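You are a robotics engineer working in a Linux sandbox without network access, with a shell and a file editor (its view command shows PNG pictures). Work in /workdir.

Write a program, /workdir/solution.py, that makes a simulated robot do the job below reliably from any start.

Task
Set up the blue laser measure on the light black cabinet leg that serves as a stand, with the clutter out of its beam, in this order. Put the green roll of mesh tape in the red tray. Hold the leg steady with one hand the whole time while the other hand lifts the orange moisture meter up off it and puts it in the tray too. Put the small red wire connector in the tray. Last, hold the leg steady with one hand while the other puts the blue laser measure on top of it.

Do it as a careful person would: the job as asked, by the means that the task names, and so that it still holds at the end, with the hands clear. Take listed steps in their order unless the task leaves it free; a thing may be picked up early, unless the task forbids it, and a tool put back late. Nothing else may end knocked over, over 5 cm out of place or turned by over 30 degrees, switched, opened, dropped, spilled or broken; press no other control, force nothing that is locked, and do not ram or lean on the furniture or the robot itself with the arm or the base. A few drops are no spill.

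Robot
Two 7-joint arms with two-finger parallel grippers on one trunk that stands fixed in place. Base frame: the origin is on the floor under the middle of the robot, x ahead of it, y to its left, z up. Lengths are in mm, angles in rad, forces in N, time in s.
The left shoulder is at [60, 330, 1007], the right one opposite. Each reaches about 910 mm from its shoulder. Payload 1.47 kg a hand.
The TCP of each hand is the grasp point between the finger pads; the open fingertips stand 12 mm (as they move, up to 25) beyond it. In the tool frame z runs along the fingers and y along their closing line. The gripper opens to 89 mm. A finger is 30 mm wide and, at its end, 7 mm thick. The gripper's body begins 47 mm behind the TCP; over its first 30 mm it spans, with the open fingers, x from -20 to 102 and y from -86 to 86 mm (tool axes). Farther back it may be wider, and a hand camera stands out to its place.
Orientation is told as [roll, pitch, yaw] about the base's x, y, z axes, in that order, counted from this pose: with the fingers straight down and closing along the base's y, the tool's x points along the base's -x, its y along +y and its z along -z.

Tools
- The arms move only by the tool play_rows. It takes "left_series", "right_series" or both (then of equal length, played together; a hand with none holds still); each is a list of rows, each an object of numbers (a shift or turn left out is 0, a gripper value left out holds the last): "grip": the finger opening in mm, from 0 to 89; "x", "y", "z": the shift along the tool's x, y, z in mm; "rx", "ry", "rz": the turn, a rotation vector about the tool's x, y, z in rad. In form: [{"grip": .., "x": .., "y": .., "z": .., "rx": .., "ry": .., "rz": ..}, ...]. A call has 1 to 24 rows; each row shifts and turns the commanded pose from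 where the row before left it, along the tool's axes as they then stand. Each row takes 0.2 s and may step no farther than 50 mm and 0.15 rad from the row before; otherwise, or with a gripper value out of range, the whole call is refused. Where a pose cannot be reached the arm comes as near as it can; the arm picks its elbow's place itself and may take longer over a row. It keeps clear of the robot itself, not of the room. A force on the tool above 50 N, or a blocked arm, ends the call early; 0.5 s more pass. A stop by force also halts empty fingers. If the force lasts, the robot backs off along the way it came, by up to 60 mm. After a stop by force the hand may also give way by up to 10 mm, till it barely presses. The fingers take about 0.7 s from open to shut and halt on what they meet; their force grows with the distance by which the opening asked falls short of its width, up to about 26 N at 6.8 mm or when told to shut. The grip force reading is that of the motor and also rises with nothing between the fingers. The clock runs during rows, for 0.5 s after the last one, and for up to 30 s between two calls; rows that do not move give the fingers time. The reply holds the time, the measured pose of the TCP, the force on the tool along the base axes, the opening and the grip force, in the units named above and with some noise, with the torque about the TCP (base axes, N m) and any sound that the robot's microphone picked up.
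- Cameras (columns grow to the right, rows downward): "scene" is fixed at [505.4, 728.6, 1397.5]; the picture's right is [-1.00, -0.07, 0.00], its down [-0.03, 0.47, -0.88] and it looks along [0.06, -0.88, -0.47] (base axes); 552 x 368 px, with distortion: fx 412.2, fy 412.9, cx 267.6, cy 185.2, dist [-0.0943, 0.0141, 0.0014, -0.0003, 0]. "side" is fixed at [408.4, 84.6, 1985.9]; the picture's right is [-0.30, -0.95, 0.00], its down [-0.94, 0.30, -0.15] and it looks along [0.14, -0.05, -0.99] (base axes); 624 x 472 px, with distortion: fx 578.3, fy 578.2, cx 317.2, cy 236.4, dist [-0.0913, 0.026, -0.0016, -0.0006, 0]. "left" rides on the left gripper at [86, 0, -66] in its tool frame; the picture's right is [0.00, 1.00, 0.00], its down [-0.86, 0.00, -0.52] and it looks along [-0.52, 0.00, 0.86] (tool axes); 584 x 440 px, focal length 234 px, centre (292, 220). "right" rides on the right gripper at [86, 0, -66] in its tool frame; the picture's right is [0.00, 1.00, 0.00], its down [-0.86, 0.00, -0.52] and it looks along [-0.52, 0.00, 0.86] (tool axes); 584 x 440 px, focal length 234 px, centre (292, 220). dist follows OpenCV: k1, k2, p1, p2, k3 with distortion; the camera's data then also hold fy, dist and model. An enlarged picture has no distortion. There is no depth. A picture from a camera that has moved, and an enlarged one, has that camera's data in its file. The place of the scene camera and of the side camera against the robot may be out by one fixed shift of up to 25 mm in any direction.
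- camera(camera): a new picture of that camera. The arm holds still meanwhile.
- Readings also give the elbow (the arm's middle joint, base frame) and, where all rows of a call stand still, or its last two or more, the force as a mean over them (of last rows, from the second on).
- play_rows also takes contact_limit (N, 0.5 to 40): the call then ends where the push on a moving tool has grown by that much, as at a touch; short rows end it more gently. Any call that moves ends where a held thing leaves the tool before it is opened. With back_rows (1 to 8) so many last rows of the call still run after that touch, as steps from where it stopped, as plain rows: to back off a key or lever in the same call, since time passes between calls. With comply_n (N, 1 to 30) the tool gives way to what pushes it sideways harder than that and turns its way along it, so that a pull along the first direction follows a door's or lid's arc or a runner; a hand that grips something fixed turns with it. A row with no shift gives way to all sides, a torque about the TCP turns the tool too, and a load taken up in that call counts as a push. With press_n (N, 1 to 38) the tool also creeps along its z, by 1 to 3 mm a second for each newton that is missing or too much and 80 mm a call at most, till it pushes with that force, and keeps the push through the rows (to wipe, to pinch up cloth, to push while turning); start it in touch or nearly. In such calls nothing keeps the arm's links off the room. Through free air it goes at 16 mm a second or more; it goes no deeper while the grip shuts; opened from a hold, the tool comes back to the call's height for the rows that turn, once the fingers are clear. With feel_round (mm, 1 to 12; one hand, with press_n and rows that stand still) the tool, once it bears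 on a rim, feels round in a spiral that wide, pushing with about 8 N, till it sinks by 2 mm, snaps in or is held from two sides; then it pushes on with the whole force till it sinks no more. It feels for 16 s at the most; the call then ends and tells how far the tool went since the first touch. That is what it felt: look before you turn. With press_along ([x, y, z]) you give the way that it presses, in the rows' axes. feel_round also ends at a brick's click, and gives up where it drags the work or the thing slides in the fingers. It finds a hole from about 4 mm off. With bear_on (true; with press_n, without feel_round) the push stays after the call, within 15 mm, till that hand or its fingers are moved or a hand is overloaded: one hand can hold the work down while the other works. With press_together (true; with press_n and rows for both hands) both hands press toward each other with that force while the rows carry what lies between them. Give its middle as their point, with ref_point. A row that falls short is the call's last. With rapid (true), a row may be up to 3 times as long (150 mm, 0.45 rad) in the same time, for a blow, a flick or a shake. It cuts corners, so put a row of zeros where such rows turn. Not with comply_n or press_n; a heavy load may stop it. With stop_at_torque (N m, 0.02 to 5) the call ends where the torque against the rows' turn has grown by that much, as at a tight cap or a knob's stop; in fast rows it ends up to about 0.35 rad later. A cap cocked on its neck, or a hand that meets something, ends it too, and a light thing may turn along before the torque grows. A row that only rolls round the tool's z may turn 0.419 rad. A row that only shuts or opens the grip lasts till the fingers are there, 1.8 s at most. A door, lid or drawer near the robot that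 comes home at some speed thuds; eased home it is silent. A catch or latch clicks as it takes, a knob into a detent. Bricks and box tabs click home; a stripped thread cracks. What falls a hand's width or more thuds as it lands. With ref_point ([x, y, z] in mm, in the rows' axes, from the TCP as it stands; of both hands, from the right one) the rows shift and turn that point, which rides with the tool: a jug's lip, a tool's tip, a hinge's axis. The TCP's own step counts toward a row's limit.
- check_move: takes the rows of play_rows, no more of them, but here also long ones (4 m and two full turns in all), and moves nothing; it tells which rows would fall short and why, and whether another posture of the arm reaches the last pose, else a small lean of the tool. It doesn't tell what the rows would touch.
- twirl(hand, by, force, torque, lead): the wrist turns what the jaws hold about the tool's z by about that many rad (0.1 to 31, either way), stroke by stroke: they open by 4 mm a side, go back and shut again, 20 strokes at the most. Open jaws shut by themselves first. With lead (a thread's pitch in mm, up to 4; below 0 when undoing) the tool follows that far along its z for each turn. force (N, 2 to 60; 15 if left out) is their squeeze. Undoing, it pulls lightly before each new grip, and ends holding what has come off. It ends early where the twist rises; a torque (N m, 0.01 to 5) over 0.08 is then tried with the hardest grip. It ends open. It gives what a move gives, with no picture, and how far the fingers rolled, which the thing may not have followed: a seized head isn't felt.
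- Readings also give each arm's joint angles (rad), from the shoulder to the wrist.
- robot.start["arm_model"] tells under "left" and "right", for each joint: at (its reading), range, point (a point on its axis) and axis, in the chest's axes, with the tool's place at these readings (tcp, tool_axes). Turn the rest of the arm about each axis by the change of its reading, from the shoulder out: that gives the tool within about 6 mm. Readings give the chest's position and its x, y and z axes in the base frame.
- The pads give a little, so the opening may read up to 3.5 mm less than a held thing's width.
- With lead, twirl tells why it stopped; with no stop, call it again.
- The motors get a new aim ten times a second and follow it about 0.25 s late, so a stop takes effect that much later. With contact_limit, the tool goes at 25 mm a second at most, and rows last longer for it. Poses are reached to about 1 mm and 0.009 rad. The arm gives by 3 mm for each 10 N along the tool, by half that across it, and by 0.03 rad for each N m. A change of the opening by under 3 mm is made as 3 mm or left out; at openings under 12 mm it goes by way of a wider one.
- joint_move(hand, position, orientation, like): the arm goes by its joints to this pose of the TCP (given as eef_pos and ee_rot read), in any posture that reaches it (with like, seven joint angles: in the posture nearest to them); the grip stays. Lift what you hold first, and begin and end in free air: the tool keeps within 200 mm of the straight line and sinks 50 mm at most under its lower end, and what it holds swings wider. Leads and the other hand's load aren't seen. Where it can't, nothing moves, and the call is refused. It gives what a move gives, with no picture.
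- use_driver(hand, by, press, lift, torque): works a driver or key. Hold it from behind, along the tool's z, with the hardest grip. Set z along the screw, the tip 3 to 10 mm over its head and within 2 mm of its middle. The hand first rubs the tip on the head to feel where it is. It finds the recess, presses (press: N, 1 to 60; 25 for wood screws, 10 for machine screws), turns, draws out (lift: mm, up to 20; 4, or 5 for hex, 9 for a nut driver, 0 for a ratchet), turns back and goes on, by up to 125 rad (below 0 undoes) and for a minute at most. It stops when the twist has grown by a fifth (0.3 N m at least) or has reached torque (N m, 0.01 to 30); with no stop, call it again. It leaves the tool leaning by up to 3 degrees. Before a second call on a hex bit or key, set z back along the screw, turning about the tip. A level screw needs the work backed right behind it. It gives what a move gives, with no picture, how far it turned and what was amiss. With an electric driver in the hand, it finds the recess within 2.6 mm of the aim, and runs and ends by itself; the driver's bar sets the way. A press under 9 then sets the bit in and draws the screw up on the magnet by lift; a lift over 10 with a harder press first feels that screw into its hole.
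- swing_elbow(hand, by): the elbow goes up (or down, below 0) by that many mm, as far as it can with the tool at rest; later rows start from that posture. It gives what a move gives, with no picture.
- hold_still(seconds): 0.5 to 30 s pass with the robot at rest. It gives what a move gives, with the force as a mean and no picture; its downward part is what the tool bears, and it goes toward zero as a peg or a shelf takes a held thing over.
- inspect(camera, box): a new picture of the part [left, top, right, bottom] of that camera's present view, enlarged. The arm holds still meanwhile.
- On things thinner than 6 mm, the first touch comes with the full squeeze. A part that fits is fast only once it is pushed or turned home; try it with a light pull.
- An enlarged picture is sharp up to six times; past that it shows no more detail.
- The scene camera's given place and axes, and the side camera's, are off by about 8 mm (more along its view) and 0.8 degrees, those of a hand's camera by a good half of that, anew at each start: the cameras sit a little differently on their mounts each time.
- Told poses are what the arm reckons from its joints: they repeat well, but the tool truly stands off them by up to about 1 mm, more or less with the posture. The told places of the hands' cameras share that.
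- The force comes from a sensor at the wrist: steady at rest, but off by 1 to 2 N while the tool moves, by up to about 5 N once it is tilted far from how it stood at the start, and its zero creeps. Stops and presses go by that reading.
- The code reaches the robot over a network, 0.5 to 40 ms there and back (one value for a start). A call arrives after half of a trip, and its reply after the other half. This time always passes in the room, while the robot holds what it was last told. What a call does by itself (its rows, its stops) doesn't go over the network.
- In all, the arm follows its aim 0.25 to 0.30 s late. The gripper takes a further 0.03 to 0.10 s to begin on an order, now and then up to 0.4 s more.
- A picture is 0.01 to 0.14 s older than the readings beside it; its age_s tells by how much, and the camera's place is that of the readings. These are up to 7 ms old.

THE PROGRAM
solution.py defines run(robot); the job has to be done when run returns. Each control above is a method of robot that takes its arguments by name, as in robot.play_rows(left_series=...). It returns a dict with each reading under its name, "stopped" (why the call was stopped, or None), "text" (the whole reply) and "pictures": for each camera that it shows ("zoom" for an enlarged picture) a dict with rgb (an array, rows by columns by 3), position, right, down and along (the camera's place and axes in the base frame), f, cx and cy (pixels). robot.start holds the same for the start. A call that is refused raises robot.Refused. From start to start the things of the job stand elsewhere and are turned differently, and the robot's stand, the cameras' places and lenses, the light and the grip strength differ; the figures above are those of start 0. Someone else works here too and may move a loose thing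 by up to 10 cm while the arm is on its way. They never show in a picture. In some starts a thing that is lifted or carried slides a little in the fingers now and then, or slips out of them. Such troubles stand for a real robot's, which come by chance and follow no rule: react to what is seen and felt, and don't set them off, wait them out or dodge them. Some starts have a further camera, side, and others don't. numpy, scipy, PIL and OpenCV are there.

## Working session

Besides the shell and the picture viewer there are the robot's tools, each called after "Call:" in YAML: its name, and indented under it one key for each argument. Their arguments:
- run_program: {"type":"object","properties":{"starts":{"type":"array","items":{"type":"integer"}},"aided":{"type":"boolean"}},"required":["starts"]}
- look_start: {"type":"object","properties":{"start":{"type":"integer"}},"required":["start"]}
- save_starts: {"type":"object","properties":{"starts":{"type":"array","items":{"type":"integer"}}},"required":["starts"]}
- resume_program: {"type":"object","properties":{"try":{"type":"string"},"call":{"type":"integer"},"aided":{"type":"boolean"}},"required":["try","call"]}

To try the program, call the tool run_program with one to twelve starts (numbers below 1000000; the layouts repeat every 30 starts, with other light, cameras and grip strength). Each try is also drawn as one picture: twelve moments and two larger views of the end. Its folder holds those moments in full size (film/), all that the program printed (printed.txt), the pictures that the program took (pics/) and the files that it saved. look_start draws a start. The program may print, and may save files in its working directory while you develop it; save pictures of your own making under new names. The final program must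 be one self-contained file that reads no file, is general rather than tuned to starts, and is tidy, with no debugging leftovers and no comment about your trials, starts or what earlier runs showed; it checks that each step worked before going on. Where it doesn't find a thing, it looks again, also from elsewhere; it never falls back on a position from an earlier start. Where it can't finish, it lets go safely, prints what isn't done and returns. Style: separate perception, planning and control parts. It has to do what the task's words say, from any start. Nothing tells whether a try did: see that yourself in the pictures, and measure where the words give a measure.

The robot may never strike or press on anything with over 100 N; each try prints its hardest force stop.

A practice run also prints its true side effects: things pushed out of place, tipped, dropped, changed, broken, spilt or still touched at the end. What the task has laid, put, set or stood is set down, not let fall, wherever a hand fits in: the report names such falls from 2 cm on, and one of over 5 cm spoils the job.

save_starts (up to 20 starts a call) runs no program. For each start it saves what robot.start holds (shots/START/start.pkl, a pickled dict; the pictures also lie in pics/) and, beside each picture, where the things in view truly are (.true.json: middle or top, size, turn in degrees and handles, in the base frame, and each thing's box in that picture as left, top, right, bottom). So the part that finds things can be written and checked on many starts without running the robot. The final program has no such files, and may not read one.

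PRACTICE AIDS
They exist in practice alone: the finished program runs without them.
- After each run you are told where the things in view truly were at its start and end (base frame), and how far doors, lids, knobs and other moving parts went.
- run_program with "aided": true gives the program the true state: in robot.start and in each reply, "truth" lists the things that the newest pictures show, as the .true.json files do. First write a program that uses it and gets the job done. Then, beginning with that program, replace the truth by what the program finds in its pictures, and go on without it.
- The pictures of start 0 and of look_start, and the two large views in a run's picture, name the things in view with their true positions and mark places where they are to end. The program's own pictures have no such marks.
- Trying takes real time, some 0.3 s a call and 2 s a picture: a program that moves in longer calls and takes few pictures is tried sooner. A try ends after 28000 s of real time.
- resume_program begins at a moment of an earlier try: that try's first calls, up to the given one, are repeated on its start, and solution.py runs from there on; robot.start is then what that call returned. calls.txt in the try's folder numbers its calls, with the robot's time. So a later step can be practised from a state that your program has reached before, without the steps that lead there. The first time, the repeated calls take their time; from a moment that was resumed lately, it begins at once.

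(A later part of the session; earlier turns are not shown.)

```bash
cd /workdir; sed -n 1,363p src/a_geometry.py
```

```text
"""Clear a bench into the tray and set the laser measure on the cabinet leg.

The file has five parts: geometry, perception, planning, control and the task.
Lengths are in mm and angles in rad; a pose is a 4 x 4 matrix in the base frame.
"""
import contextlib
import copy
import functools
import itertools
import re
from collections import Counter
from types import SimpleNamespace

import cv2
import numpy as np
from scipy.sparse.csgraph import dijkstra
from scipy.spatial import cKDTree
from scipy.spatial.distance import cdist
from scipy.spatial.transform import Rotation

# ======================================================================================
# Geometry: poses, and the shapes of the hand and of the things
# ======================================================================================

HANDS = ("left", "right")
UP = np.array([0.0, 0.0, 1.0])
UPRIGHT = np.eye(4)
BENCH_TOP = 890.0


def other(hand):
    return HANDS[hand == "left"]


def pose_of(position=(0, 0, 0), rotation=None):
    pose = np.eye(4)
    pose[:3, 3] = position
    if rotation is not None:
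        pose[:3, :3] = rotation
    return pose


def turn(x=0.0, y=0.0, z=0.0):
    """The pose that turns by this rotation vector."""
    return pose_of(rotation=cv2.Rodrigues(np.array([x, y, z], float))[0])


def shift(x=0.0, y=0.0, z=0.0):
    return pose_of((x, y, z))


def nudge(step):
    return shift(*step[:3]) @ turn(*step[3:])


def invert(pose):
    return np.linalg.inv(pose)


def carry(pose, points):
    """Points given in the frame of a pose (or of a stack of poses), in the outer frame."""
    return points @ np.swapaxes(pose[..., :3, :3], -1, -2) + pose[..., None, :3, 3]


def heading(vector):
    return np.arctan2(vector[..., 1], vector[..., 0])


def wrap(angle):
    return (angle + np.pi) % (2 * np.pi) - np.pi


def length(vectors):
    return np.sqrt(np.einsum("...i,...i", vectors, vectors))


def unit(vector):
    return vector / length(vector)


def apart(a, b):
    """Distance and angle between two poses."""
    cosine = (np.sum(a[..., :3, :3] * b[..., :3, :3], axis=(-1, -2)) - 1) / 2
    return length(a[..., :3, 3] - b[..., :3, 3]), np.arccos(np.clip(cosine, -1, 1))


def blend(a, b, share):
    """The pose that lies this share of the straight way from a to b; a stack for many shares."""
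    share = np.asarray(share, float)[..., None]
    spin = cv2.Rodrigues(a[:3, :3].T @ b[:3, :3])[0].ravel()
    poses = np.tile(a, share.shape[:-1] + (1, 1))
    poses[..., :3, :3] = a[:3, :3] @ Rotation.from_rotvec(share * spin).as_matrix()
    poses[..., :3, 3] += share * (b - a)[:3, 3]
    return poses


def subdivided(poses, step, angle_step):
    """A stack of poses on the straight ways through the given ones, in steps of at most this."""
    steps = [poses[0][None]]
    for a, b in zip(poses, poses[1:]):
        distance, angle = apart(a, b)
        count = int(np.ceil(max(distance / step, angle / angle_step, 1e-6)))
        steps.append(blend(a, b, np.arange(1, count + 1) / count))
    return np.concatenate(steps)


def aimed(position, azimuth, tilt=0.0, roll=0.0):
    """A tool pose: fingers down, camera toward the azimuth, fingers swung that way by tilt."""
    return (shift(*position) @ turn(z=azimuth) @ turn(x=roll) @ turn(y=-tilt)
            @ np.diag([1.0, -1.0, -1.0, 1.0]))


def ring(radius, z, count=32):
    angle = np.arange(count) * 2 * np.pi / count
    return np.c_[radius * np.cos(angle), radius * np.sin(angle), np.full(count, z)]


def drum(radius, low, high):
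    return np.vstack([ring(radius, low), ring(radius, high)])


def rounded_rectangle(long, wide, radius, z):
    quarter = np.radians([0, 30, 60, 90])
    corners = [np.c_[sx * (long / 2 - radius) + radius * np.cos(quarter + k * np.pi / 2),
                     sy * (wide / 2 - radius) + radius * np.sin(quarter + k * np.pi / 2),
                     np.full(4, z)]
               for k, (sx, sy) in enumerate([(1, 1), (-1, 1), (-1, -1), (1, -1)])]
    return np.vstack(corners)


def rounded_box(long, wide, high, radius):
    layers = []
    for angle, side in itertools.product(np.radians([0, 45, 88]), (-1, 1)):
        inset = 2 * radius * (1 - np.cos(angle))
        z = side * (high / 2 - radius + radius * np.sin(angle))
        layers.append(rounded_rectangle(long - inset, wide - inset, radius * np.cos(angle), z))
    return np.vstack(layers)


def corners(xs, ys, zs):
    return np.array(list(itertools.product(xs, ys, zs)), float)


def edges(xs, ys, zs, spacing=12.0):
    """Points along the edges of a box."""
    spans = (xs, ys, zs)
    points = []
    for axis, (low, high) in enumerate(spans):
        marks = np.linspace(low, high, int(np.ceil(abs(high - low) / spacing)) + 1)
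        points.append(corners(*spans[:axis], marks, *spans[axis + 1:]))
    return np.unique(np.vstack(points), axis=0)


def balls(points, radius=0.0):
    """Rows of x, y, z and radius."""
    points = np.asarray(points, float)
    return np.c_[points, np.broadcast_to(radius, len(points))]


def bounds(group):
    """The low and the high corner of the box round a group of balls (or a stack of groups)."""
    *middles, radii = np.ascontiguousarray(np.moveaxis(group, -1, 0))
    return (np.stack([(values - radii).min(axis=-1, initial=1e6) for values in middles], -1),
            np.stack([(values + radii).max(axis=-1, initial=-1e6) for values in middles], -1))


def from_slabs(*beyond):
    """Signed distance from a solid, given how far points lie beyond each of its slabs."""
    outside = np.sqrt(sum(np.square(np.maximum(part, 0)) for part in beyond))
    return outside + np.minimum(functools.reduce(np.maximum, beyond), 0)


def from_span(values, span):
    return np.abs(values - (span[0] + span[1]) / 2) - (span[1] - span[0]) / 2


def from_box(points, *spans):
    return from_slabs(*[from_span(points[..., axis], span) for axis, span in enumerate(spans)])


def from_tube(points, radii, zs):
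    radius = np.hypot(points[..., 0], points[..., 1])
    return from_slabs(from_span(radius, radii), from_span(points[..., 2], zs))


def from_drum(points, radius, zs):
    return from_tube(points, (-radius, radius), zs)


class Shape:
    """What a camera sees: convex parts of one colour, and parts that hide them.

    mark is a flat outline on the top, where the colour ends too: a display or a hole.
    face is the top's own outline, where that shows better from above than the whole does.
    plain picks the points of the parts' outline that have the colour and are clear of shadow.
    """

    def __init__(self, colour, parts, covers=(), mark=None, face=None, plain=None):
        self.colour, self.parts, self.covers = colour, parts, list(covers)
        self.mark, self.face, self.plain = mark, face, plain


class Thing(Shape):
    """A thing of the job. Its frame lies in its middle, z up, x along its length.

    distance tells how far points are from it, skin holds points along its edges, and bare
    the points of its top where a finger may press.
    """

    def __init__(self, name, size, distance, skin, bare=None, **looks):
        super().__init__(**looks)
        self.bare = bare
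        self.name, self.size, self.distance, self.skin = name, np.array(size), distance, skin
        self.round = size[0] == size[1]
        self.radius = length(skin).max()

    def foot(self, poses):
        """The height of its lowest point in a pose (or in a stack of poses)."""
        return carry(poses, np.vstack(self.parts))[..., 2].min(axis=-1)

    def standing(self, x, y, level, yaw=0.0, attitude=UPRIGHT):
        """Its pose at rest on a level."""
        return shift(x, y, level - self.foot(attitude)) @ turn(z=yaw) @ attitude


def device(name, colour, size, display, fittings):
    """A hand-held device: a rounded box with a display, dark grips, switches and pins."""
    boxes = [tuple((-side / 2, side / 2) for side in size)] + fittings
    return Thing(name, size, lambda p: np.minimum.reduce([from_box(p, *box) for box in boxes]),
                 np.vstack([edges(*box) for box in boxes]),
                 corners((18, 38), (0,), (size[2] / 2,)), colour=colour,
                 parts=[rounded_box(*size, 6.5)],
                 mark=corners(display, (-15.4, 15.4), (size[2] / 2 + 0.3,)),
                 plain=lambda p: (from_span(p[:, 0], (-48, -2)) > 0) | (np.abs(p[:, 1]) < 18))


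TRAY_INSIDE = ((-126, 126), (-86, 86), (-26, 300))
TRAY_FLOOR = BENCH_TOP + 4
TAPE_RADII = (34.0, 75.0)
LEG_DRUMS = ((37.5, (-50, -40)), (18.5, (-45, 9)), (14.5, (0, 50)))
LEG_TOP = BENCH_TOP + 100

TRAY = Thing("red tray", (268, 188, 60),
             lambda p: np.maximum(from_box(p, (-134, 134), (-94, 94), (-30, 30)),
                                  -from_box(p, *TRAY_INSIDE)),
             edges((-130, 130), (-90, 90), (-30, 30), 30), colour="red",
             parts=[np.vstack([rounded_rectangle(268, 188, 15, 30),
                               rounded_rectangle(268, 188, 15, 26),
                               rounded_rectangle(258, 178, 10, -30)])])
TAPE = Thing("mesh tape", (150, 150, 50), lambda p: from_tube(p, TAPE_RADII, (-25, 25)),
             drum(75, -25, 25), ring(54, 25, 12), colour="green",
             parts=[drum(74.6, -25, 25)], mark=ring(34.3, 25), face=ring(74.6, 25))
METER = device("moisture meter", "orange", (130, 55, 28), (-1, 54),
               [((-60, -38), (-8, 8), (14, 29)), ((65, 80), (-11, 11), (-2, 2))])
LASER = device("laser measure", "blue", (125, 55, 30), (-1, 52),
               [((-55, -38), (-8, 8), (15, 30)), ((-25, -7), (-9, 9), (15, 24))])
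CONNECTOR = Thing("wire connector", (17, 17, 26), lambda p: from_drum(p, 9.0, (-13, 13)),
                  np.vstack([ring(8.5, -13, 8), ring(5, 13, 8)]), colour="red",
                  parts=[np.vstack([ring(8, -13, 16), ring(4.3, 13, 16)])])
LEG = Thing("cabinet leg", (75, 75, 100),
            lambda p: np.minimum.reduce([from_drum(p, *part) for part in LEG_DRUMS]),
            np.vstack([ring(radius, z, 12) for radius, zs in LEG_DRUMS for z in zs]),
            colour="black", parts=[np.vstack([drum(37.5, -50, -42), ring(35.5, -40)]),
                                   drum(18.5, -45, 8),
                                   np.vstack([drum(13.7, 0, 47), ring(12.5, 49)])],
            plain=lambda p: p[:, 2] > -49.5)

# Fixed parts of the workplace, as boxes in the frame of the bench's free front corner.
FIXTURES = {
    "bench": ((-2500, 0), (0, 620), (-900, 0)),
    "bench's edging": ((-2500, 6), (-6, 20), (-60, 0)),
    "side counter": ((-2500, -690), (-700, 0), (-900, 0)),
    "robot's stand": ((-2500, 2500), (-2500, 2500), (-900, -130)),
    "wall": ((-2500, 2500), (615, 900), (-900, 1500)),
    "wall rail": ((-2500, 2500), (584, 620), (52, 180)),
    "tools by the wall": ((30, 2500), (545, 620), (-900, 1500)),
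    "wall cabinet": ((-2500, -190), (225, 620), (530, 1500)),
    "dust sheet": ((-2500, 25), (190, 240), (455, 1500)),
    "dust sheet's hem": ((-400, 10), (200, 230), (440, 1500)),
    "dust sheet's low point": ((-400, -50), (200, 230), (421, 1500)),
}

# How things can rest. A device may lie on a side, or tilted on its keys; the laser also stands.
LYING = [UPRIGHT, turn(x=np.pi / 2), turn(x=-np.pi / 2), turn(y=0.135) @ turn(x=np.pi)]
ON_END = [turn(y=-np.pi / 2), turn(y=np.pi / 2)]
ATTITUDES = {TRAY: [UPRIGHT], LEG: [UPRIGHT], TAPE: [UPRIGHT], METER: LYING,
             LASER: LYING + ON_END, CONNECTOR: [UPRIGHT, ON_END[1]]}


def resting_attitude(thing, pose):
    """Of the ways in which a thing can lie flat, the one nearest to a pose."""
    return max(ATTITUDES[thing], key=lambda attitude: attitude[2, :3] @ pose[2, :3])


OPEN = 89.0
HAND_CAMERA = pose_of((86.3, 0, -66), [[0, -0.856, -0.517], [1, 0, 0], [0, -0.517, 0.856]])


def fingertip(gap):
    """How far the fingertips stand beyond the TCP; they swing forward as the jaws close."""
    return np.sqrt(55.0 ** 2 - (gap / 2 - 9) ** 2) - 30


def fingers(gap):
    """The two fingers as a camera sees them, in the tool frame."""
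    tip, parts, covers = fingertip(gap) - 2.5, [], []
    for side in (-1, 1):
        def across(near, far):
            return side * (gap / 2 + near), side * (gap / 2 + far)
        parts += [corners((-15.1, 15.1), across(2, 7.1), (tip - 41, tip)),
                  corners((-14.5, 14.5), across(-0.1, 3), (tip - 40, tip + 0.5))]
        covers += [corners((-11, 11), across(3, 15), (tip - 45, tip - 8)),
                   corners((-18, 18), across(-1, 22), (tip - 75, tip - 36))]
    return Shape("grey", parts, covers + [corners((0, 22), (-44, 44), (-49, -47))])


def linkage(gap):
    """The knuckle of one finger and the bend of its link, in the tool frame."""
    return (np.array([0, gap / 2 + 9, fingertip(gap) - 48]),
            np.array([0, np.interp(gap, (0, 38, 60, 89), (45, 63, 71, 81)),
                      np.interp(gap, (0, 38, 60, 89), (-45, -53, -61, -74))]))


@functools.lru_cache(maxsize=None)
def hand_balls(gap):
    """Balls that make up the hand in detail, in the tool frame."""
    tip, inner = fingertip(gap), gap / 2
    knuckle, bend = linkage(gap)
    side = np.vstack([
        balls(edges((-15, 15), (inner, inner + 7), (tip - 41, tip), 11)),
        balls(corners((-9, 9), (inner + 13,), tip - np.arange(9, 46, 9))),
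        balls(corners((-15, 0, 15), (inner + 17,), (tip - 47,))),
        balls(knuckle + corners((-7, 7), (0,), (0,)), 9),
        balls(np.linspace(knuckle, bend, 5)[1:], 8),
        balls(np.linspace(bend, (0, 45, -90), 3)[1:], 10)])
    palm = np.vstack([
        balls(corners((-21, 4, 30), np.linspace(-50, 50, 7), (-48,)), 2),
        balls(corners((4,), (-28, 0, 28), (-73,)), 27),
        balls(corners((0,), (-17, 17), (-110,)), 38),
        balls(corners((-57, -33), (-17, 0, 17), (-122, -83)), 2),
        balls([(x, y, z) for x, z in ((76, -79), (98, -67), (110, -89), (88, -101))
               for y in (-16, 0, 16)], 4),
        balls([(93, 0, -84), (68, 0, -104), (45, 0, -119)], 17),
        balls(corners((0,), (0,), (-150, -185, -220, -253)), 46)])
    return np.vstack([side, side * [1, -1, 1, 1], palm])


@functools.lru_cache(maxsize=None)
def hand_bulk(gap):
    """A few large balls that enclose the hand, in the tool frame."""
    knuckle, bend = linkage(gap)
    side = np.vstack([balls(corners((0,), (gap / 2 + 5,), fingertip(gap) - np.array([11, 30])), 19),
                      balls(np.linspace(knuckle, bend, 3), (19, 14, 14)),
                      balls([(4, 24, -78)], 40)])
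    return np.vstack([side, side * [1, -1, 1, 1],
                      balls([(-45, 0, -102), (93, 0, -84), (58, 0, -110)], (28, 26, 22)),
                      balls(corners((0,), (0,), (-115, -160, -205, -253)), 48)])


def placed(poses, shape):
    """Balls given in the frame of a pose (or of a stack of poses), in the outer frame."""
    middles = carry(poses, shape[:, :3])
    return np.concatenate([middles, np.broadcast_to(shape[:, 3:], middles.shape[:-1] + (1,))], -1)
```

```bash
cd /workdir; for r in runs/02[6-9]* runs/03*; do [ -f $r/trace.txt ] || continue; grep -H "spot .*moved [3-9][0-9]\.\|spot .*moved 1[0-9][0-9]\." $r/trace.txt | head -1; done | cut -c6-170; grep -n "CONNECTOR" src/f_task.py src/b_perception.py | cut -c1-170
```

```text
026_start13/trace.txt:286.3|   1       spot measure r1 [612.8 147.  917.1] 146 up -1 sup 0.68 view 0.71 moved 31.10 err [-4.2 32.   0.1]
027_start19/trace.txt: 49.0|  17       spot tape r14 [ 686.4 -312.6  915. ] -0 up 1 sup 0.78 view 0.79 moved 67.26 err [-0.6  0.4  0. ]
027_start26/trace.txt: 52.8|  18       spot tape r13 [ 728.1 -292.4  915. ] 0 up 1 sup 0.99 view 0.96 moved 31.51 err [-0.9  7.6  0. ]
027_start30/trace.txt:317.1| 144       spot measure r52 [629.3 160.  905. ] -14 up 1 sup 0.88 view 1.00 moved 58.75 err [-5.7 -4.  -0. ]
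027_start31/trace.txt: 29.6|  30       spot measure s11,s12 [918.4 336.1 905. ] 121 up 1 sup 0.74 view 1.00 moved 50.63 err [ 0.4  0.1 -0. ]
029_start62/trace.txt: 64.3|  28       spot tape r14 [ 612.3 -263.4  915. ] 0 up 1 sup 0.92 view 0.65 moved 52.96 err [ 0.3 -0.4  0. ]
029_start63/trace.txt: 65.6|  42       spot tape r14 [ 632.7 -210.9  915. ] 0 up 1 sup 0.86 view 0.79 moved 98.92 err [ 0.7 -0.9  0. ]
029_start64/trace.txt: 67.9|  49       spot tape r14 [ 625.2 -405.4  915. ] 0 up 1 sup 0.89 view 0.84 moved 99.44 err [0.2 0.6 0. ]
029_start65/trace.txt: 72.4|  60       spot tape r14 [ 690.8 -241.2  915. ] -0 up 1 sup 0.83 view 0.82 moved 78.87 err [-0.2 -0.2  0. ]
029_start66/trace.txt:234.8|  82       spot leg r45 [648.1  40.  940. ] 0 up 1 sup 0.57 view 1.00 moved 55.25 err [ 4.1 -4.   0. ]
029_start72/trace.txt:210.6|  70       spot leg r43 [601.  156.1 940. ] -0 up 1 sup 0.60 view 0.81 moved 67.98 err [0.  0.1 0. ]
030_start74/trace.txt: 29.0|  19       spot tape s11,s12 [ 706.9 -450.6  915. ] -0 up 1 sup 0.56 view 1.00 moved 41.88 err [-17.1 -39.6  -1. ]
030_start76/trace.txt: 66.9|  34       spot tape r14 [ 565.3 -198.2  915. ] 0 up 1 sup 0.79 view 0.73 moved 60.40 err [ 0.3 -0.2  0. ]
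030_start78/trace.txt: 84.3|  73       spot tape l13 [655.3 239.1 915. ] -0 up 1 sup 0.94 view 0.93 moved 66.06 err [0.3 0.1 0. ]
030_start80/trace.txt: 30.6|   5       spot meter l7,l8,r9,r10 [ 612.2  -47.9 1004. ] -135 up 1 sup 0.65 view 0.85 moved 44.16 err [-1.1 -0.2 -0. ]
030_start82/trace.txt: 49.3|  20       spot tape r13 [ 702.1 -226.4  915. ] 0 up 1 sup 0.82 view 0.93 moved 51.69 err [-0.9 -1.4  0. ]
030_start85/trace.txt: 66.8|  18       spot tape r16 [ 945.4 -178.3  915. ] -0 up 1 sup 0.89 view 1.00 moved 30.11 err [-0.6  1.7 -0. ]
030_start89/trace.txt:257.6| 116       spot measure l46 [807.8 307.2 905. ] -66 up 1 sup 0.99 view 0.91 moved 68.87 err [-3.2 -4.8 -0. ]
030_start91/trace.txt:237.3|  66       spot measure l45 [763.6 319.  905. ] 127 up 1 sup 0.90 view 1.00 moved 38.02 err [-0.4 -1.  -0. ]
031_start108/trace.txt:746.8| 360       spot measure r113 [475.9 567.5 917.5] 71 up -0 sup 0.61 view 0.87 moved 122.27 err [ 51.9  66.5 -87.5]
031_start113/trace.txt: 26.5|  16       spot measure s11,s12 [797.9 349.1 905. ] 139 up 1 sup 0.63 view 1.00 moved 41.46 err [ 2.9  3.1 -0. ]
031_start115/trace.txt: 62.1|  19       spot tape r16 [ 920.8 -177.2  915. ] 0 up 1 sup 0.90 view 1.00 moved 31.71 err [-0.2 -0.2  0. ]
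031_start118/trace.txt:188.8|  56       spot leg l36 [394.3 394.  940. ] -0 up 1 sup 0.88 view 0.83 moved 58.25 err [-0.7  1.   0. ]
032_start108/trace.txt:229.9|  88       spot leg l41 [502.8 557.9 940. ] -0 up 1 sup 0.89 view 1.00 moved 98.16 err [ 0.8  0.9 -0. ]
032_start145/trace.txt: 65.3|  19       spot tape r16 [ 916.8 -185.1  915. ] -0 up 1 sup 0.95 view 1.00 moved 36.74 err [-0.2 -0.1  0. ]
src/f_task.py:114:        attitudes = ATTITUDES[thing] if thing in self.fallen or thing is CONNECTOR else [UPRIGHT]
src/f_task.py:116:                 if thing is CONNECTOR and one in (TRAY, LASER, METER, TAPE)}
src/f_task.py:119:                     may_lean=close and thing in self.fallen - {CONNECTOR})
src/f_task.py:162:            if thing is CONNECTOR and self.over_tray(poses[thing]):
src/f_task.py:172:            if rival and thing not in self.fallen and thing is CONNECTOR and apart(
src/f_task.py:193:        held = None if load.thing is CONNECTOR else find_in_hand(load.thing, shot, load.held)
src/f_task.py:339:            self.lookout.fallen.update({thing} & {CONNECTOR})
src/f_task.py:480:         SimpleNamespace(thing=CONNECTOR, goal=TRAY, steadied=False, fair=5.5),
src/f_task.py:532:        if not lookout.spot(CONNECTOR, close):
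src/f_task.py:533:            lookout.spot(CONNECTOR, shots)
src/f_task.py:566:        if thing is CONNECTOR and last is not None and lookout.over_tray(last, margin=40):
src/f_task.py:678:        if thing not in lookout.observe([lookout.shoot(hand)]) and thing is not CONNECTOR:
src/b_perception.py:295:    return resting_attitude(thing, pose)[2, :3] @ pose[2, :3] < 0.997 and thing is not CONNECTOR
src/b_perception.py:310:    adjust([sighting], (6, 4, 3) if thing is CONNECTOR else (9, 5, 3, 3))
src/b_perception.py:398:                adjust([sighting], (5, 3, 3) if thing is CONNECTOR else (16, 12, 8, 5, 3))
```

```bash
cd /workdir; sed -n 1,513p src/b_perception.py
```

```text
# ======================================================================================
# Perception
# ======================================================================================

# Ranges of hue (degrees), saturation and value.
COLOURS = {
    "green": ((85, 0.16, 0.12), (175, 1, 1)),
    "red": ((-15, 0.48, 0.15), (13, 1, 1)),
    "orange": ((14, 0.58, 0.25), (30, 1, 1)),
    "blue": ((188, 0.17, 0.12), (240, 1, 1)),
    "wood": ((16, 0.12, 0.2), (50, 0.7, 1)),
}


class Shot:
    """One picture, without distortion, and the place that its camera is told to have.

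    mounts holds a correction for each camera. gap is the opening of the camera's own hand,
    bodies are balls round the arms in its view, things the known poses of the things and
    bench that of the bench.
    """

    def __init__(self, camera, picture, mounts, gap=None, bodies=(), things=(), bench=None):
        self.camera, self.mounts, self.gap, self.bench = camera, mounts, gap, bench
        self.bodies, self.things = np.reshape(bodies, (-1, 4)), dict(things)
        self.lens = np.array([[picture["f"], 0, picture["cx"]],
                              [0, picture.get("fy", picture["f"]), picture["cy"]], [0, 0, 1]])
        rgb = np.ascontiguousarray(picture["rgb"])
        if picture.get("dist") is not None:
            rgb = cv2.undistort(rgb, self.lens, np.array(picture["dist"], float))
        self.rgb = cv2.GaussianBlur(rgb.astype(np.float32) / 255, (0, 0), 0.6)
        self.shades = np.sqrt(self.rgb)
        self.hsv = cv2.cvtColor(self.rgb, cv2.COLOR_RGB2HSV)
        self.hsv[..., 0] = (self.hsv[..., 0] + 60) % 360 - 60
        self.size = np.array(rgb.shape[1::-1])
        axes = np.column_stack([picture["right"], picture["down"], picture["along"]])
        self.told = pose_of(picture["position"], Rotation.from_matrix(axes).as_matrix())
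        self.masks = {}

    @property
    def pose(self):
        return self.told @ nudge(self.mounts[self.camera])

    @property
    def tool(self):
        return self.told @ invert(HAND_CAMERA)

    def mask(self, colour):
        if colour not in self.masks:
            saturation, value = self.hsv[..., 1], self.hsv[..., 2]
            if colour == "grey":
                found = (saturation < 0.22) | (value < 0.16)
            elif colour == "light green":
                green = self.mask("green") > 0
                found = green & (value > 0.68 * np.percentile(np.r_[value[green], 0], 80))
            elif colour == "black":
                found = ((saturation < 0.3) & (value < 0.5)) | (value < 0.16)
            else:
                low, high = (np.array(end, np.float32) for end in COLOURS[colour])
                found = cv2.inRange(self.hsv, low, high) > 0
            self.masks[colour] = found.astype(np.float32)
        return self.masks[colour]

    def project(self, points):
        """Pixels and depths of points."""
        local = carry(invert(self.pose), points)
        depth = local[..., 2]
        return (local @ self.lens.T)[..., :2] / np.maximum(depth, 1e-3)[..., None], depth

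    def on_level(self, pixels, height):
        """Where the rays through these pixels meet a level plane."""
        pose = self.pose
        rays = np.c_[pixels, np.ones(len(pixels))] @ invert(self.lens).T @ pose[:3, :3].T
        return pose[:3, 3] + rays * (height - pose[2, 3]) / np.minimum(rays[:, 2:], -1e-3)

    def shows(self, pixels, border=2):
        return np.all((pixels >= border) & (pixels < self.size - 1 - border), axis=-1)

    def silhouette(self, parts, pose, grow=0):
        image = np.zeros(self.size[::-1], np.uint8)
        for part in parts:
            pixels, depth = self.project(carry(pose, part))
            if (depth > 8).sum() > 2:
                hull = cv2.convexHull(np.round(pixels[depth > 8] * 8).astype(np.int32))
                cv2.fillConvexPoly(image, hull, 1, shift=3)
        if grow:
            change = cv2.dilate if grow > 0 else cv2.erode
            image = change(image, np.ones((2 * abs(grow) + 1,) * 2, np.uint8))
        return image

    def behind_robot(self):
        """The pixels that the robot's own fingers or arms take up."""
        if "robot" not in self.masks:
            image = np.zeros(self.size[::-1], np.uint8)
            if self.camera in HANDS:
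                shape = fingers(self.gap)
                image = self.silhouette(shape.parts + shape.covers, self.tool, grow=6)
            pixels, depths = self.project(self.bodies[:, :3])
            for pixel, depth, radius in zip(pixels, depths, self.bodies[:, 3]):
                if depth > radius:
                    size = self.lens[0, 0] * radius / depth
                    cv2.circle(image, tuple(int(value) for value in pixel), int(size), 1, -1)
            self.masks["robot"] = image.astype(np.float32)
        return self.masks["robot"]

    def behind_things(self, points, itself):
        """Which points are hidden by the other things or by the dust sheet."""
        rays = self.pose[:3, 3] - points
        spans = length(rays)[:, None]
        walk = points[:, None] + (rays / spans)[:, None] * np.minimum(
            np.arange(6, 240, 7), spans)[..., None]
        hidden = np.zeros(len(points), bool)
        if self.bench is not None and self.camera not in HANDS:
            lines = points[:, None] + rays[:, None] * np.linspace(0, 0.8, 50)[:, None]
            from_sheet = from_box(carry(invert(self.bench), lines), *FIXTURES["dust sheet"])
            hidden = from_sheet.min(axis=1) < 30
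        for thing, pose in self.things.items():
            near = length(walk - pose[:3, 3]) < thing.radius
            if thing is not itself and near.any():
                near[near] = thing.distance(carry(invert(pose), walk[near])) < 0
                hidden |= near.any(axis=1)
        return hidden


def sample(image, pixels):
    """The image between its pixels, at an array of (column, row)."""
    grid = pixels.reshape(-1, pixels.shape[-2], 2).astype(np.float32)
    values = cv2.remap(image, grid, None, cv2.INTER_LINEAR, borderMode=cv2.BORDER_REPLICATE)
    return values.reshape(pixels.shape[:-1] + image.shape[2:])


def trace(shot, part, pose):
    """Points of a convex part on its outline in a picture, with the outward normals there."""
    pixels, depth = shot.project(carry(pose, part))
    if depth.min() < 15:
        return np.zeros((0, 3)), np.zeros((0, 2))
    start = cv2.convexHull(pixels.astype(np.float32), returnPoints=False)[:, 0]
    end = np.roll(start, -1)
    sides = pixels[end] - pixels[start]
    spans = np.maximum(length(sides), 1e-6)
    marks = np.r_[0, np.cumsum(spans)]
    at = np.linspace(0, marks[-1], int(np.clip(marks[-1] / 3, 24, 200)), endpoint=False)
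    side = np.searchsorted(marks, at, "right") - 1
    share = ((at - marks[side]) / spans[side])[:, None]
    return (part[start[side]] * (1 - share) + part[end[side]] * share,
            sides[side, ::-1] * [1, -1] / spans[side, None])


def outline(shot, shape, pose):
    """Where a shape's colour ends in a picture.

    Gives points of the shape, the normals out of the colour, and which points are the mark's.
    """
    steepness = 0.0
    if shape.mark is not None:
        steepness = unit((invert(pose) @ shot.pose)[:3, 3] - shape.mark.mean(axis=0))[2]
    parts = [shape.face] if shape.face is not None and steepness > 0.55 else shape.parts
    points, normals = map(np.vstack, zip(*[trace(shot, part, pose) for part in parts]))
    if len(points) and len(shape.parts + shape.covers) > 1:
        beside = shot.project(carry(pose, points))[0] + 2 * normals
        body = shot.silhouette(shape.parts + shape.covers, pose).astype(np.float32)
        free = sample(body, beside) < 0.5
        points, normals = points[free], normals[free]
    if shape.plain is not None:
        points, normals = points[shape.plain(points)], normals[shape.plain(points)]
    count = len(points)
    if steepness > 0.3:
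        inner, inward = trace(shot, shape.mark, pose)
        points, normals = np.vstack([points, inner]), np.vstack([normals, -inward])
    return points, normals, np.arange(len(points)) >= count


def find_edges(shot, colour, pixels, normals, reach):
    """How far along each normal an edge lies, to a fraction of a pixel; nan if there is none.

    From afar, only the end of the colour counts as one. Close by, any sharp change does too,
    because glare and reflections wash a colour out.
    """
    steps = np.arange(-reach - 5, reach + 5.1, 0.5)
    lines = pixels[:, None] + steps[:, None] * normals[:, None]
    total = np.cumsum(sample(shot.mask(colour), lines), axis=1)
    fall = (2 * total[:, 6:-6] - total[:, :-12] - total[:, 12:]) / 6
    shades = sample(shot.shades, lines)
    contrast = length(shades[:, 2:] - shades[:, :-2])
    background = np.median(contrast, axis=1, keepdims=True)
    sharp = np.clip((contrast[:, 5:-5] - 1.5 * background) / 0.035, 0, 1)
    if reach > 5:
        evidence = fall * (0.4 + 0.6 * cv2.dilate(sharp, np.ones((1, 5), np.uint8)))
    else:
        evidence = np.maximum(sharp * (0.6 + 0.4 * fall), fall * (0.42 + 0.58 * sharp))
    best = np.argmax(evidence - 0.3 * np.abs(steps[6:-6]) / reach, axis=1)
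    rows = np.arange(len(pixels))
    window = best[:, None] + 6 + np.arange(-3, 4)
    strength = contrast[rows[:, None], window - 1]
    weights = (strength / (strength.max(axis=1, keepdims=True) + 1e-6)) ** 4 + 1e-9
    offsets = np.sum(weights * steps[window], axis=1) / weights.sum(axis=1)
    return np.where(evidence[rows, best] > 0.45, offsets, np.nan)


class Sighting:
    """A shape's pose, as it is being fitted to its outline in some pictures.

    play tells how far the pose may move along and about the given axes.
    """

    def __init__(self, shape, pose, shots, play, axes=np.eye(3)):
        self.shape, self.pose, self.shots = shape, pose, shots
        self.play, self.axes = np.array(play, float), axes
        self.moved = np.zeros(6)
        self.support = self.in_view = 0.0

    def move(self, step):
        self.moved += step
        self.pose = pose_of(self.pose[:3, 3] + self.axes @ step[:3],
                            (turn(*(self.axes @ step[3:])) @ self.pose)[:3, :3])

    def measure(self, shot, reach):
        """Edge offsets, their normals and slopes by pose and by mount, and the share in view."""
        points, normals, marked = outline(shot, self.shape, self.pose)
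        points = carry(self.pose, points)
        pixels, _ = shot.project(points)
        seen = shot.shows(pixels)
        if seen.any() and self.shape.colour != "grey":
            seen &= sample(shot.behind_robot(), pixels) < 0.5
            seen[seen] = ~shot.behind_things(points[seen], self.shape)
        if not seen.any():
            return np.zeros(0), np.zeros((0, 2)), np.zeros((0, 6)), np.zeros((0, 6)), 0.0
        points, normals, pixels = points[seen], normals[seen], pixels[seen]
        camera = shot.pose
        local = carry(invert(camera), points)
        stride = np.clip(0.8 * shot.lens[0, 0] / local[:, 2].mean(), 1, 2)
        strides = stride * normals
        offsets = find_edges(shot, self.shape.colour, pixels, strides, reach)
        if self.shape is TAPE and marked[seen].any():
            rim = marked[seen]
            offsets[rim] = find_edges(shot, "light green", pixels[rim], strides[rim], reach)
        scaled = normals * shot.lens.diagonal()[:2] / stride
        slope = np.c_[scaled, -np.sum(scaled * local[:, :2], axis=1) / local[:, 2]] / local[:, 2:]
        pull = slope @ camera[:3, :3].T
        by_pose = np.c_[pull @ self.axes, np.cross(points - self.pose[:3, 3], pull) @ self.axes]
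        return offsets, normals, by_pose, -np.c_[slope, np.cross(local, slope)], seen.mean()


def agreement(fits, normals):
    """The share of an outline that lies on edges, with weight on the direction where it's least."""
    angles = np.arange(6) * np.pi / 6
    weights = (normals @ [np.cos(angles), np.sin(angles)]) ** 2
    overall = fits.sum() / max(len(fits), 1)
    return (overall + 2 * np.min((fits @ weights + 3 * overall) / (weights.sum(axis=0) + 3))) / 3


def adjust(sightings, reaches=(12, 12, 8, 5, 3, 3), cameras=()):
    """Move the sightings, and the mounts of the named cameras, till outlines lie on edges."""
    mounts = sightings[0].shots[0].mounts
    play = np.concatenate([s.play for s in sightings] + [mount_play(c) for c in cameras])
    for reach in reaches:
        moved = np.concatenate([s.moved for s in sightings] + [mounts[c] for c in cameras])
        normal, rhs = np.diag(play ** -2.0), -moved * play ** -2.0
        for index, sighting in enumerate(sightings):
            fits, shares = [], []
            for shot in sighting.shots:
                offsets, normals, by_pose, by_mount, share = sighting.measure(shot, reach)
                fits.append((agreement(np.abs(offsets) < 1.6, normals), len(offsets)))
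                shares.append(share)
                good = np.isfinite(offsets)
                slopes = np.zeros((good.sum(), len(play)))
                slopes[:, 6 * index:6 * index + 6] = by_pose[good]
                if shot.camera in cameras:
                    column = 6 * (len(sightings) + cameras.index(shot.camera))
                    slopes[:, column:column + 6] = by_mount[good]
                weights = 0.3 / (1 + (offsets[good] / (0.3 * reach)) ** 2) ** 2
                normal += slopes.T @ (slopes * weights[:, None])
                rhs += slopes.T @ (weights * offsets[good])
            fits, counts = np.array(fits).T
            sighting.support = fits @ counts / max(counts.sum(), 1)
            sighting.in_view = max(shares)
        steps = np.linalg.solve(normal, rhs).reshape(-1, 6)
        for sighting, step in zip(sightings, steps):
            sighting.move(step)
        for camera, step in zip(cameras, steps[len(sightings):]):
            mounts[camera] = mounts[camera] + step


def mount_play(camera):
    return np.repeat((4.0, 0.008) if camera in HANDS else (18.0, 0.015), 3)


LOOSE = 1e3
FIXED = 1e-4


def leans(thing, pose):
    return resting_attitude(thing, pose)[2, :3] @ pose[2, :3] < 0.997 and thing is not CONNECTOR


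def resting(thing, pose, shots, play=LOOSE):
    """A sighting of a thing that lies still: it may slide, and turn about the upright."""
    spin = min(1.0, play / thing.radius)
    if leans(thing, pose):
        return Sighting(thing, pose, shots, np.repeat((play, spin), 3))
    spins = not (thing.round and abs(pose[2, 2]) > 0.9)
    return Sighting(thing, pose, shots, (play, play, FIXED, FIXED, FIXED, spin if spins else FIXED))


def refit(thing, pose, shots):
    """A sighting of a thing near the pose where it is expected."""
    sighting = resting(thing, pose, shots, play=3.0)
    adjust([sighting], (6, 4, 3) if thing is CONNECTOR else (9, 5, 3, 3))
    return sighting


def doubt(sighting):
    """By about how many mm a sighting may be off, from its distance, slant and share in view."""
    rays = np.array([(shot.pose - sighting.pose)[:3, 3] for shot in sighting.shots])
    slants = np.maximum(rays[:, 2] / length(rays), 0.2)
    return np.min((0.5 + length(rays) / 400) / slants) / np.sqrt(max(sighting.in_view, 0.1))


def patches(shot, thing, height, hidden):
    """Convex patches of a thing's colour that are about as large as it would be at a height."""
    mask = (shot.mask(thing.colour) > 0) & (shot.behind_robot() == 0) & (hidden == 0)
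    count, labels, stats, middles = cv2.connectedComponentsWithStats(mask.astype(np.uint8))
    for label in sorted(range(1, count), key=lambda k: -stats[k, cv2.CC_STAT_AREA])[:40]:
        area = stats[label, cv2.CC_STAT_AREA]
        place = shot.on_level(middles[label][None], height)[0]
        if area < 6 or not (100 < place[0] < 1150 and abs(place[1]) < 900):
            continue
        whole = shot.silhouette(thing.parts, shift(*place)).sum()
        if 0.15 * whole < area < 2.2 * whole:
            hull = cv2.convexHull(cv2.findNonZero((labels == label).astype(np.uint8)))
            yield place, cv2.fillConvexPoly(np.zeros(mask.shape, np.float32), hull, 1.0)


def guesses(shot, thing, level, attitude, hidden):
    """For each patch of its colour, the pose in which a thing lies best within the patch."""
    height = thing.standing(0, 0, level, 0, attitude)[2, 3]
    offsets = corners(*[np.linspace(-0.4, 0.4, 7) * thing.radius] * 2, (0,))
    spins = not (thing.round and abs(attitude[2, 2]) > 0.9)
    turns = [turn(z=yaw) @ attitude for yaw in np.arange(0, np.pi if spins else 0.1, np.pi / 12)]
    for place, patch in patches(shot, thing, height, hidden):
        poses = np.array([shift(*(place + offset)) @ spin for offset in offsets for spin in turns])
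        pixels, _ = shot.project(carry(poses, thing.skin * 0.92))
        unseen = ~shot.shows(pixels) | (sample(shot.behind_robot(), pixels) > 0.5)
        inside = np.where(unseen, 0.7, sample(cv2.blur(patch, (5, 5)), pixels)).mean(axis=1)
        best = poses[np.argmax(inside)]
        yield best
        if not thing.round and thing is not TRAY or attitude[2, 0] ** 2 > 0.5:
            yield pose_of(best[:3, 3], (turn(z=np.pi) @ best)[:3, :3])


def merit(sighting):
    return sighting.support * min(1.0, sighting.in_view / 0.7)


def favour(sighting):
    """The merit of a sighting, and a bonus if the thing stands as it usually does."""
    return merit(sighting) + 0.25 * (sighting.pose[2, 2] > 0.997)


def taken_up(shot, known):
    """The pixels of known things; what lies on the tape still shows against it."""
    hidden = np.zeros(shot.size[::-1], np.uint8)
    for thing, pose in known.items():
        hidden |= shot.silhouette(thing.parts, pose, grow=2) * (thing is not TAPE)
    if TAPE in known:
        hole = shot.silhouette([TAPE.mark], known[TAPE], grow=2)
        hidden &= 1 - (shot.silhouette([TAPE.face], known[TAPE], grow=-2) & (1 - hole))
    return hidden


def leaning(sighting):
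    """Sightings of a thing that leans on something, grown from one of it lying flat."""
    shots, pose = sighting.shots, sighting.pose
    ray = (shots[0].pose - pose)[:3, 3]
    tilts = [(0, 0), (0.4, 0), (-0.4, 0), (0, 0.4), (0, -0.4)]
    for tilt, rise in itertools.product(tilts, (10, 35)):
        start = pose_of(pose[:3, 3] + ray * rise / ray[2], (pose @ turn(*tilt))[:3, :3])
        found = Sighting(sighting.shape, start, shots, np.repeat((30, 0.4), 3))
        adjust([found], (24, 16, 12, 8, 5, 3, 3))
        if -6 < sighting.shape.foot(found.pose) - BENCH_TOP < 75:
            yield found


def find(thing, shots, rests, known=None, allowed=lambda pose: True, may_lean=False):
    """The best sighting of a thing in these pictures, or None.

    rests lists the (level, attitude) pairs to try; known holds the poses of things that
    could be taken for it.
    """
    found = []
    for shot in shots:
        hidden = taken_up(shot, known or {})
        for level, attitude in rests:
            for pose in filter(allowed, guesses(shot, thing, level, attitude, hidden)):
                sighting = resting(thing, pose, [shot])
                adjust([sighting], (5, 3, 3) if thing is CONNECTOR else (16, 12, 8, 5, 3))
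                sighting.shots = shots
                adjust([sighting], (5, 3, 3))
                found.append(sighting)
    found.sort(key=favour, reverse=True)
    if may_lean and found and merit(found[0]) < 0.7:
        rival = max((one for flat in found[:4] for one in leaning(flat)), key=merit, default=None)
        if rival is not None and merit(rival) > max(merit(found[0]) + 0.15, 0.55):
            return rival
    return next((sighting for sighting in found if merit(sighting) > 0.42), None)


def find_in_hand(thing, shot, held):
    """Where a held thing lies in the tool frame, starting from where it was.

    Gives None if it isn't seen, or only end-on, which doesn't tell how it is tilted.
    """
    tool = shot.tool
    if not thing.round and abs(unit((invert(held) @ HAND_CAMERA)[:3, 3])[0]) > 0.85:
        return None
    play = (20, 4, 20, 0.2, 0.3, 0.1) if thing is TAPE else (20, 1.0, 20, 0.03, 0.3, 0.03)
    best = unmoved = Sighting(thing, tool @ held, [shot], np.repeat((3, 0.05), 3).clip(max=play),
                              tool[:3, :3])
    adjust([unmoved], (6, 4, 3, 3))
    record = unmoved.support + 0.06
    for x, z, pitch in itertools.product((0, -14, 14), (0, 12), (0, -0.3, 0.3)):
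        slid = Sighting(thing, tool @ shift(x, 0, z) @ turn(y=pitch) @ held, [shot], play,
                        tool[:3, :3])
        adjust([slid], (24, 16, 12, 8, 5, 3, 3))
        score = slid.support * min(1, 0.2 + slid.in_view / max(unmoved.in_view, 0.01))
        if score > record:
            best, record = slid, score
        if record > 0.75:
            break
    note('in hand', thing.name, best.support, best.in_view, best is unmoved, (invert(held) @ invert(tool) @ best.pose)[:3, 3], np.degrees(Rotation.from_matrix((invert(tool) @ best.pose @ invert(held))[:3, :3]).as_rotvec()), 's%d' % shot.number, off_truth(shot, thing, best.pose))  #DEV
    return invert(tool) @ best.pose if best.support > 0.4 and best.in_view > 0.15 else None


def align_cameras(shots, known):
    """Correct the cameras' mounts on the things and the fingers; returns the things' poses."""
    cameras = tuple(sorted({shot.camera for shot in shots}))
    things = [resting(thing, pose, shots) for thing, pose in known]
    hands = [Sighting(fingers(shot.gap), shot.tool, [shot], [FIXED] * 6)
             for shot in shots if shot.camera in HANDS]
    plays = [sighting.play for sighting in things]
    for sighting in things:
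        sighting.play = np.full(6, FIXED)
    adjust(things + hands, (24, 20, 16, 12), cameras)
    for sighting, play in zip(things, plays):
        sighting.play = play
    adjust(things + hands, (12, 8, 8, 5, 3, 3), cameras)
    return things


def bench_map(shots, known, cells, looks):
    """The mean of looks(shot, pixels) over the pictures for bench cells; nan where unseen."""
    total = weights = 0.0
    for shot in shots:
        pixels, depth = shot.project(cells)
        hidden = shot.behind_robot() + sum(shot.silhouette(t.parts, p, grow=3) for t, p in known)
        seen = shot.shows(pixels) & (depth > 50) & (sample(hidden, pixels) < 0.5)
        weight = (seen * (shot.lens[0, 0] / np.maximum(depth, 200)) ** 2)[..., None]
        total, weights = total + weight * looks(shot, pixels), weights + weight
    return (total / np.where(weights > 0, weights, np.nan)).astype(np.float32)


def brightness_and_warmth(shot, pixels):
    red, _, blue = np.moveaxis(np.log(sample(shot.rgb, pixels) + 0.04), -1, 0)
    return np.stack([red, red - blue], axis=-1)


def find_bench(shots, known):
    """The pose of the bench's free front corner: x out past its end, y toward the wall.

    The front edge is a dark band beside the wooden top. The bench goes on as far as that
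    band does, or as far as things stand on it.
    """
    if not known:
        return None
    x, y, _ = np.mean([pose[:3, 3] for _, pose in known], axis=0)
    cell, half = 4.0, 150
    marks = np.arange(-half, half + 1) * cell
    grid = np.stack(np.meshgrid(marks, marks, [0.0]), axis=-1)[:, :, 0]
    top = bench_map(shots, known, grid + [x, y, BENCH_TOP], brightness_and_warmth)
    best = (-np.inf, None)
    for yaw in np.radians(np.arange(-165, -60, 1.0)):
        turned = sample(top, carry(turn(z=yaw), grid[:half])[..., :2] / cell + half)
        step = turned[4:] - turned[:-4]
        edge = np.minimum(np.clip(step[..., 0] / 0.6, 0, 1), np.clip(step[..., 1] / 0.2, 0, 1))
        runs = np.cumsum(np.nan_to_num(edge - 0.3) * (marks > -350), axis=1)
        runs = cv2.blur(runs, (1, 3))
        row, column = np.unravel_index(np.argmax(runs), runs.shape)
        if runs[row, column] > best[0]:
            corner = shift(marks[column], marks[row + 2] - 18)
            best = runs[row, column], shift(x, y, BENCH_TOP) @ turn(z=yaw) @ corner
    if best[0] < 15:
        return None
    farthest = max(carry(invert(best[1]) @ pose, thing.skin)[:, 0].max() for thing, pose in known)
    return best[1] @ shift(max(0.0, farthest))


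def find_clutter(shots, known, bench):
    """The places of the bench that unknown things cover, as a search tree; None if it is bare."""
    grid = np.stack(np.meshgrid(np.arange(-900, -40, 4.0), np.arange(24, 560, 4.0), [0.0]), axis=-1)
    cells = carry(bench, grid[:, :, 0])

    def covered(shot, pixels):
        other_colour = (shot.mask("wood") == 0) & (shot.hsv[..., 2] < 0.8)
        return sample(other_colour.astype(np.float32), pixels)[..., None]

    found = np.nan_to_num(bench_map(shots, known, cells, covered)[..., 0]) > 0.55
    for thing, pose in known:
        found &= thing.distance(carry(invert(pose), cells + 5 * UP)) > 20
    _, labels, stats, _ = cv2.connectedComponentsWithStats(found.astype(np.uint8))
    found &= stats[labels, cv2.CC_STAT_AREA] > 45
    return cKDTree(cells[found][:, :2]) if found.any() else None
```

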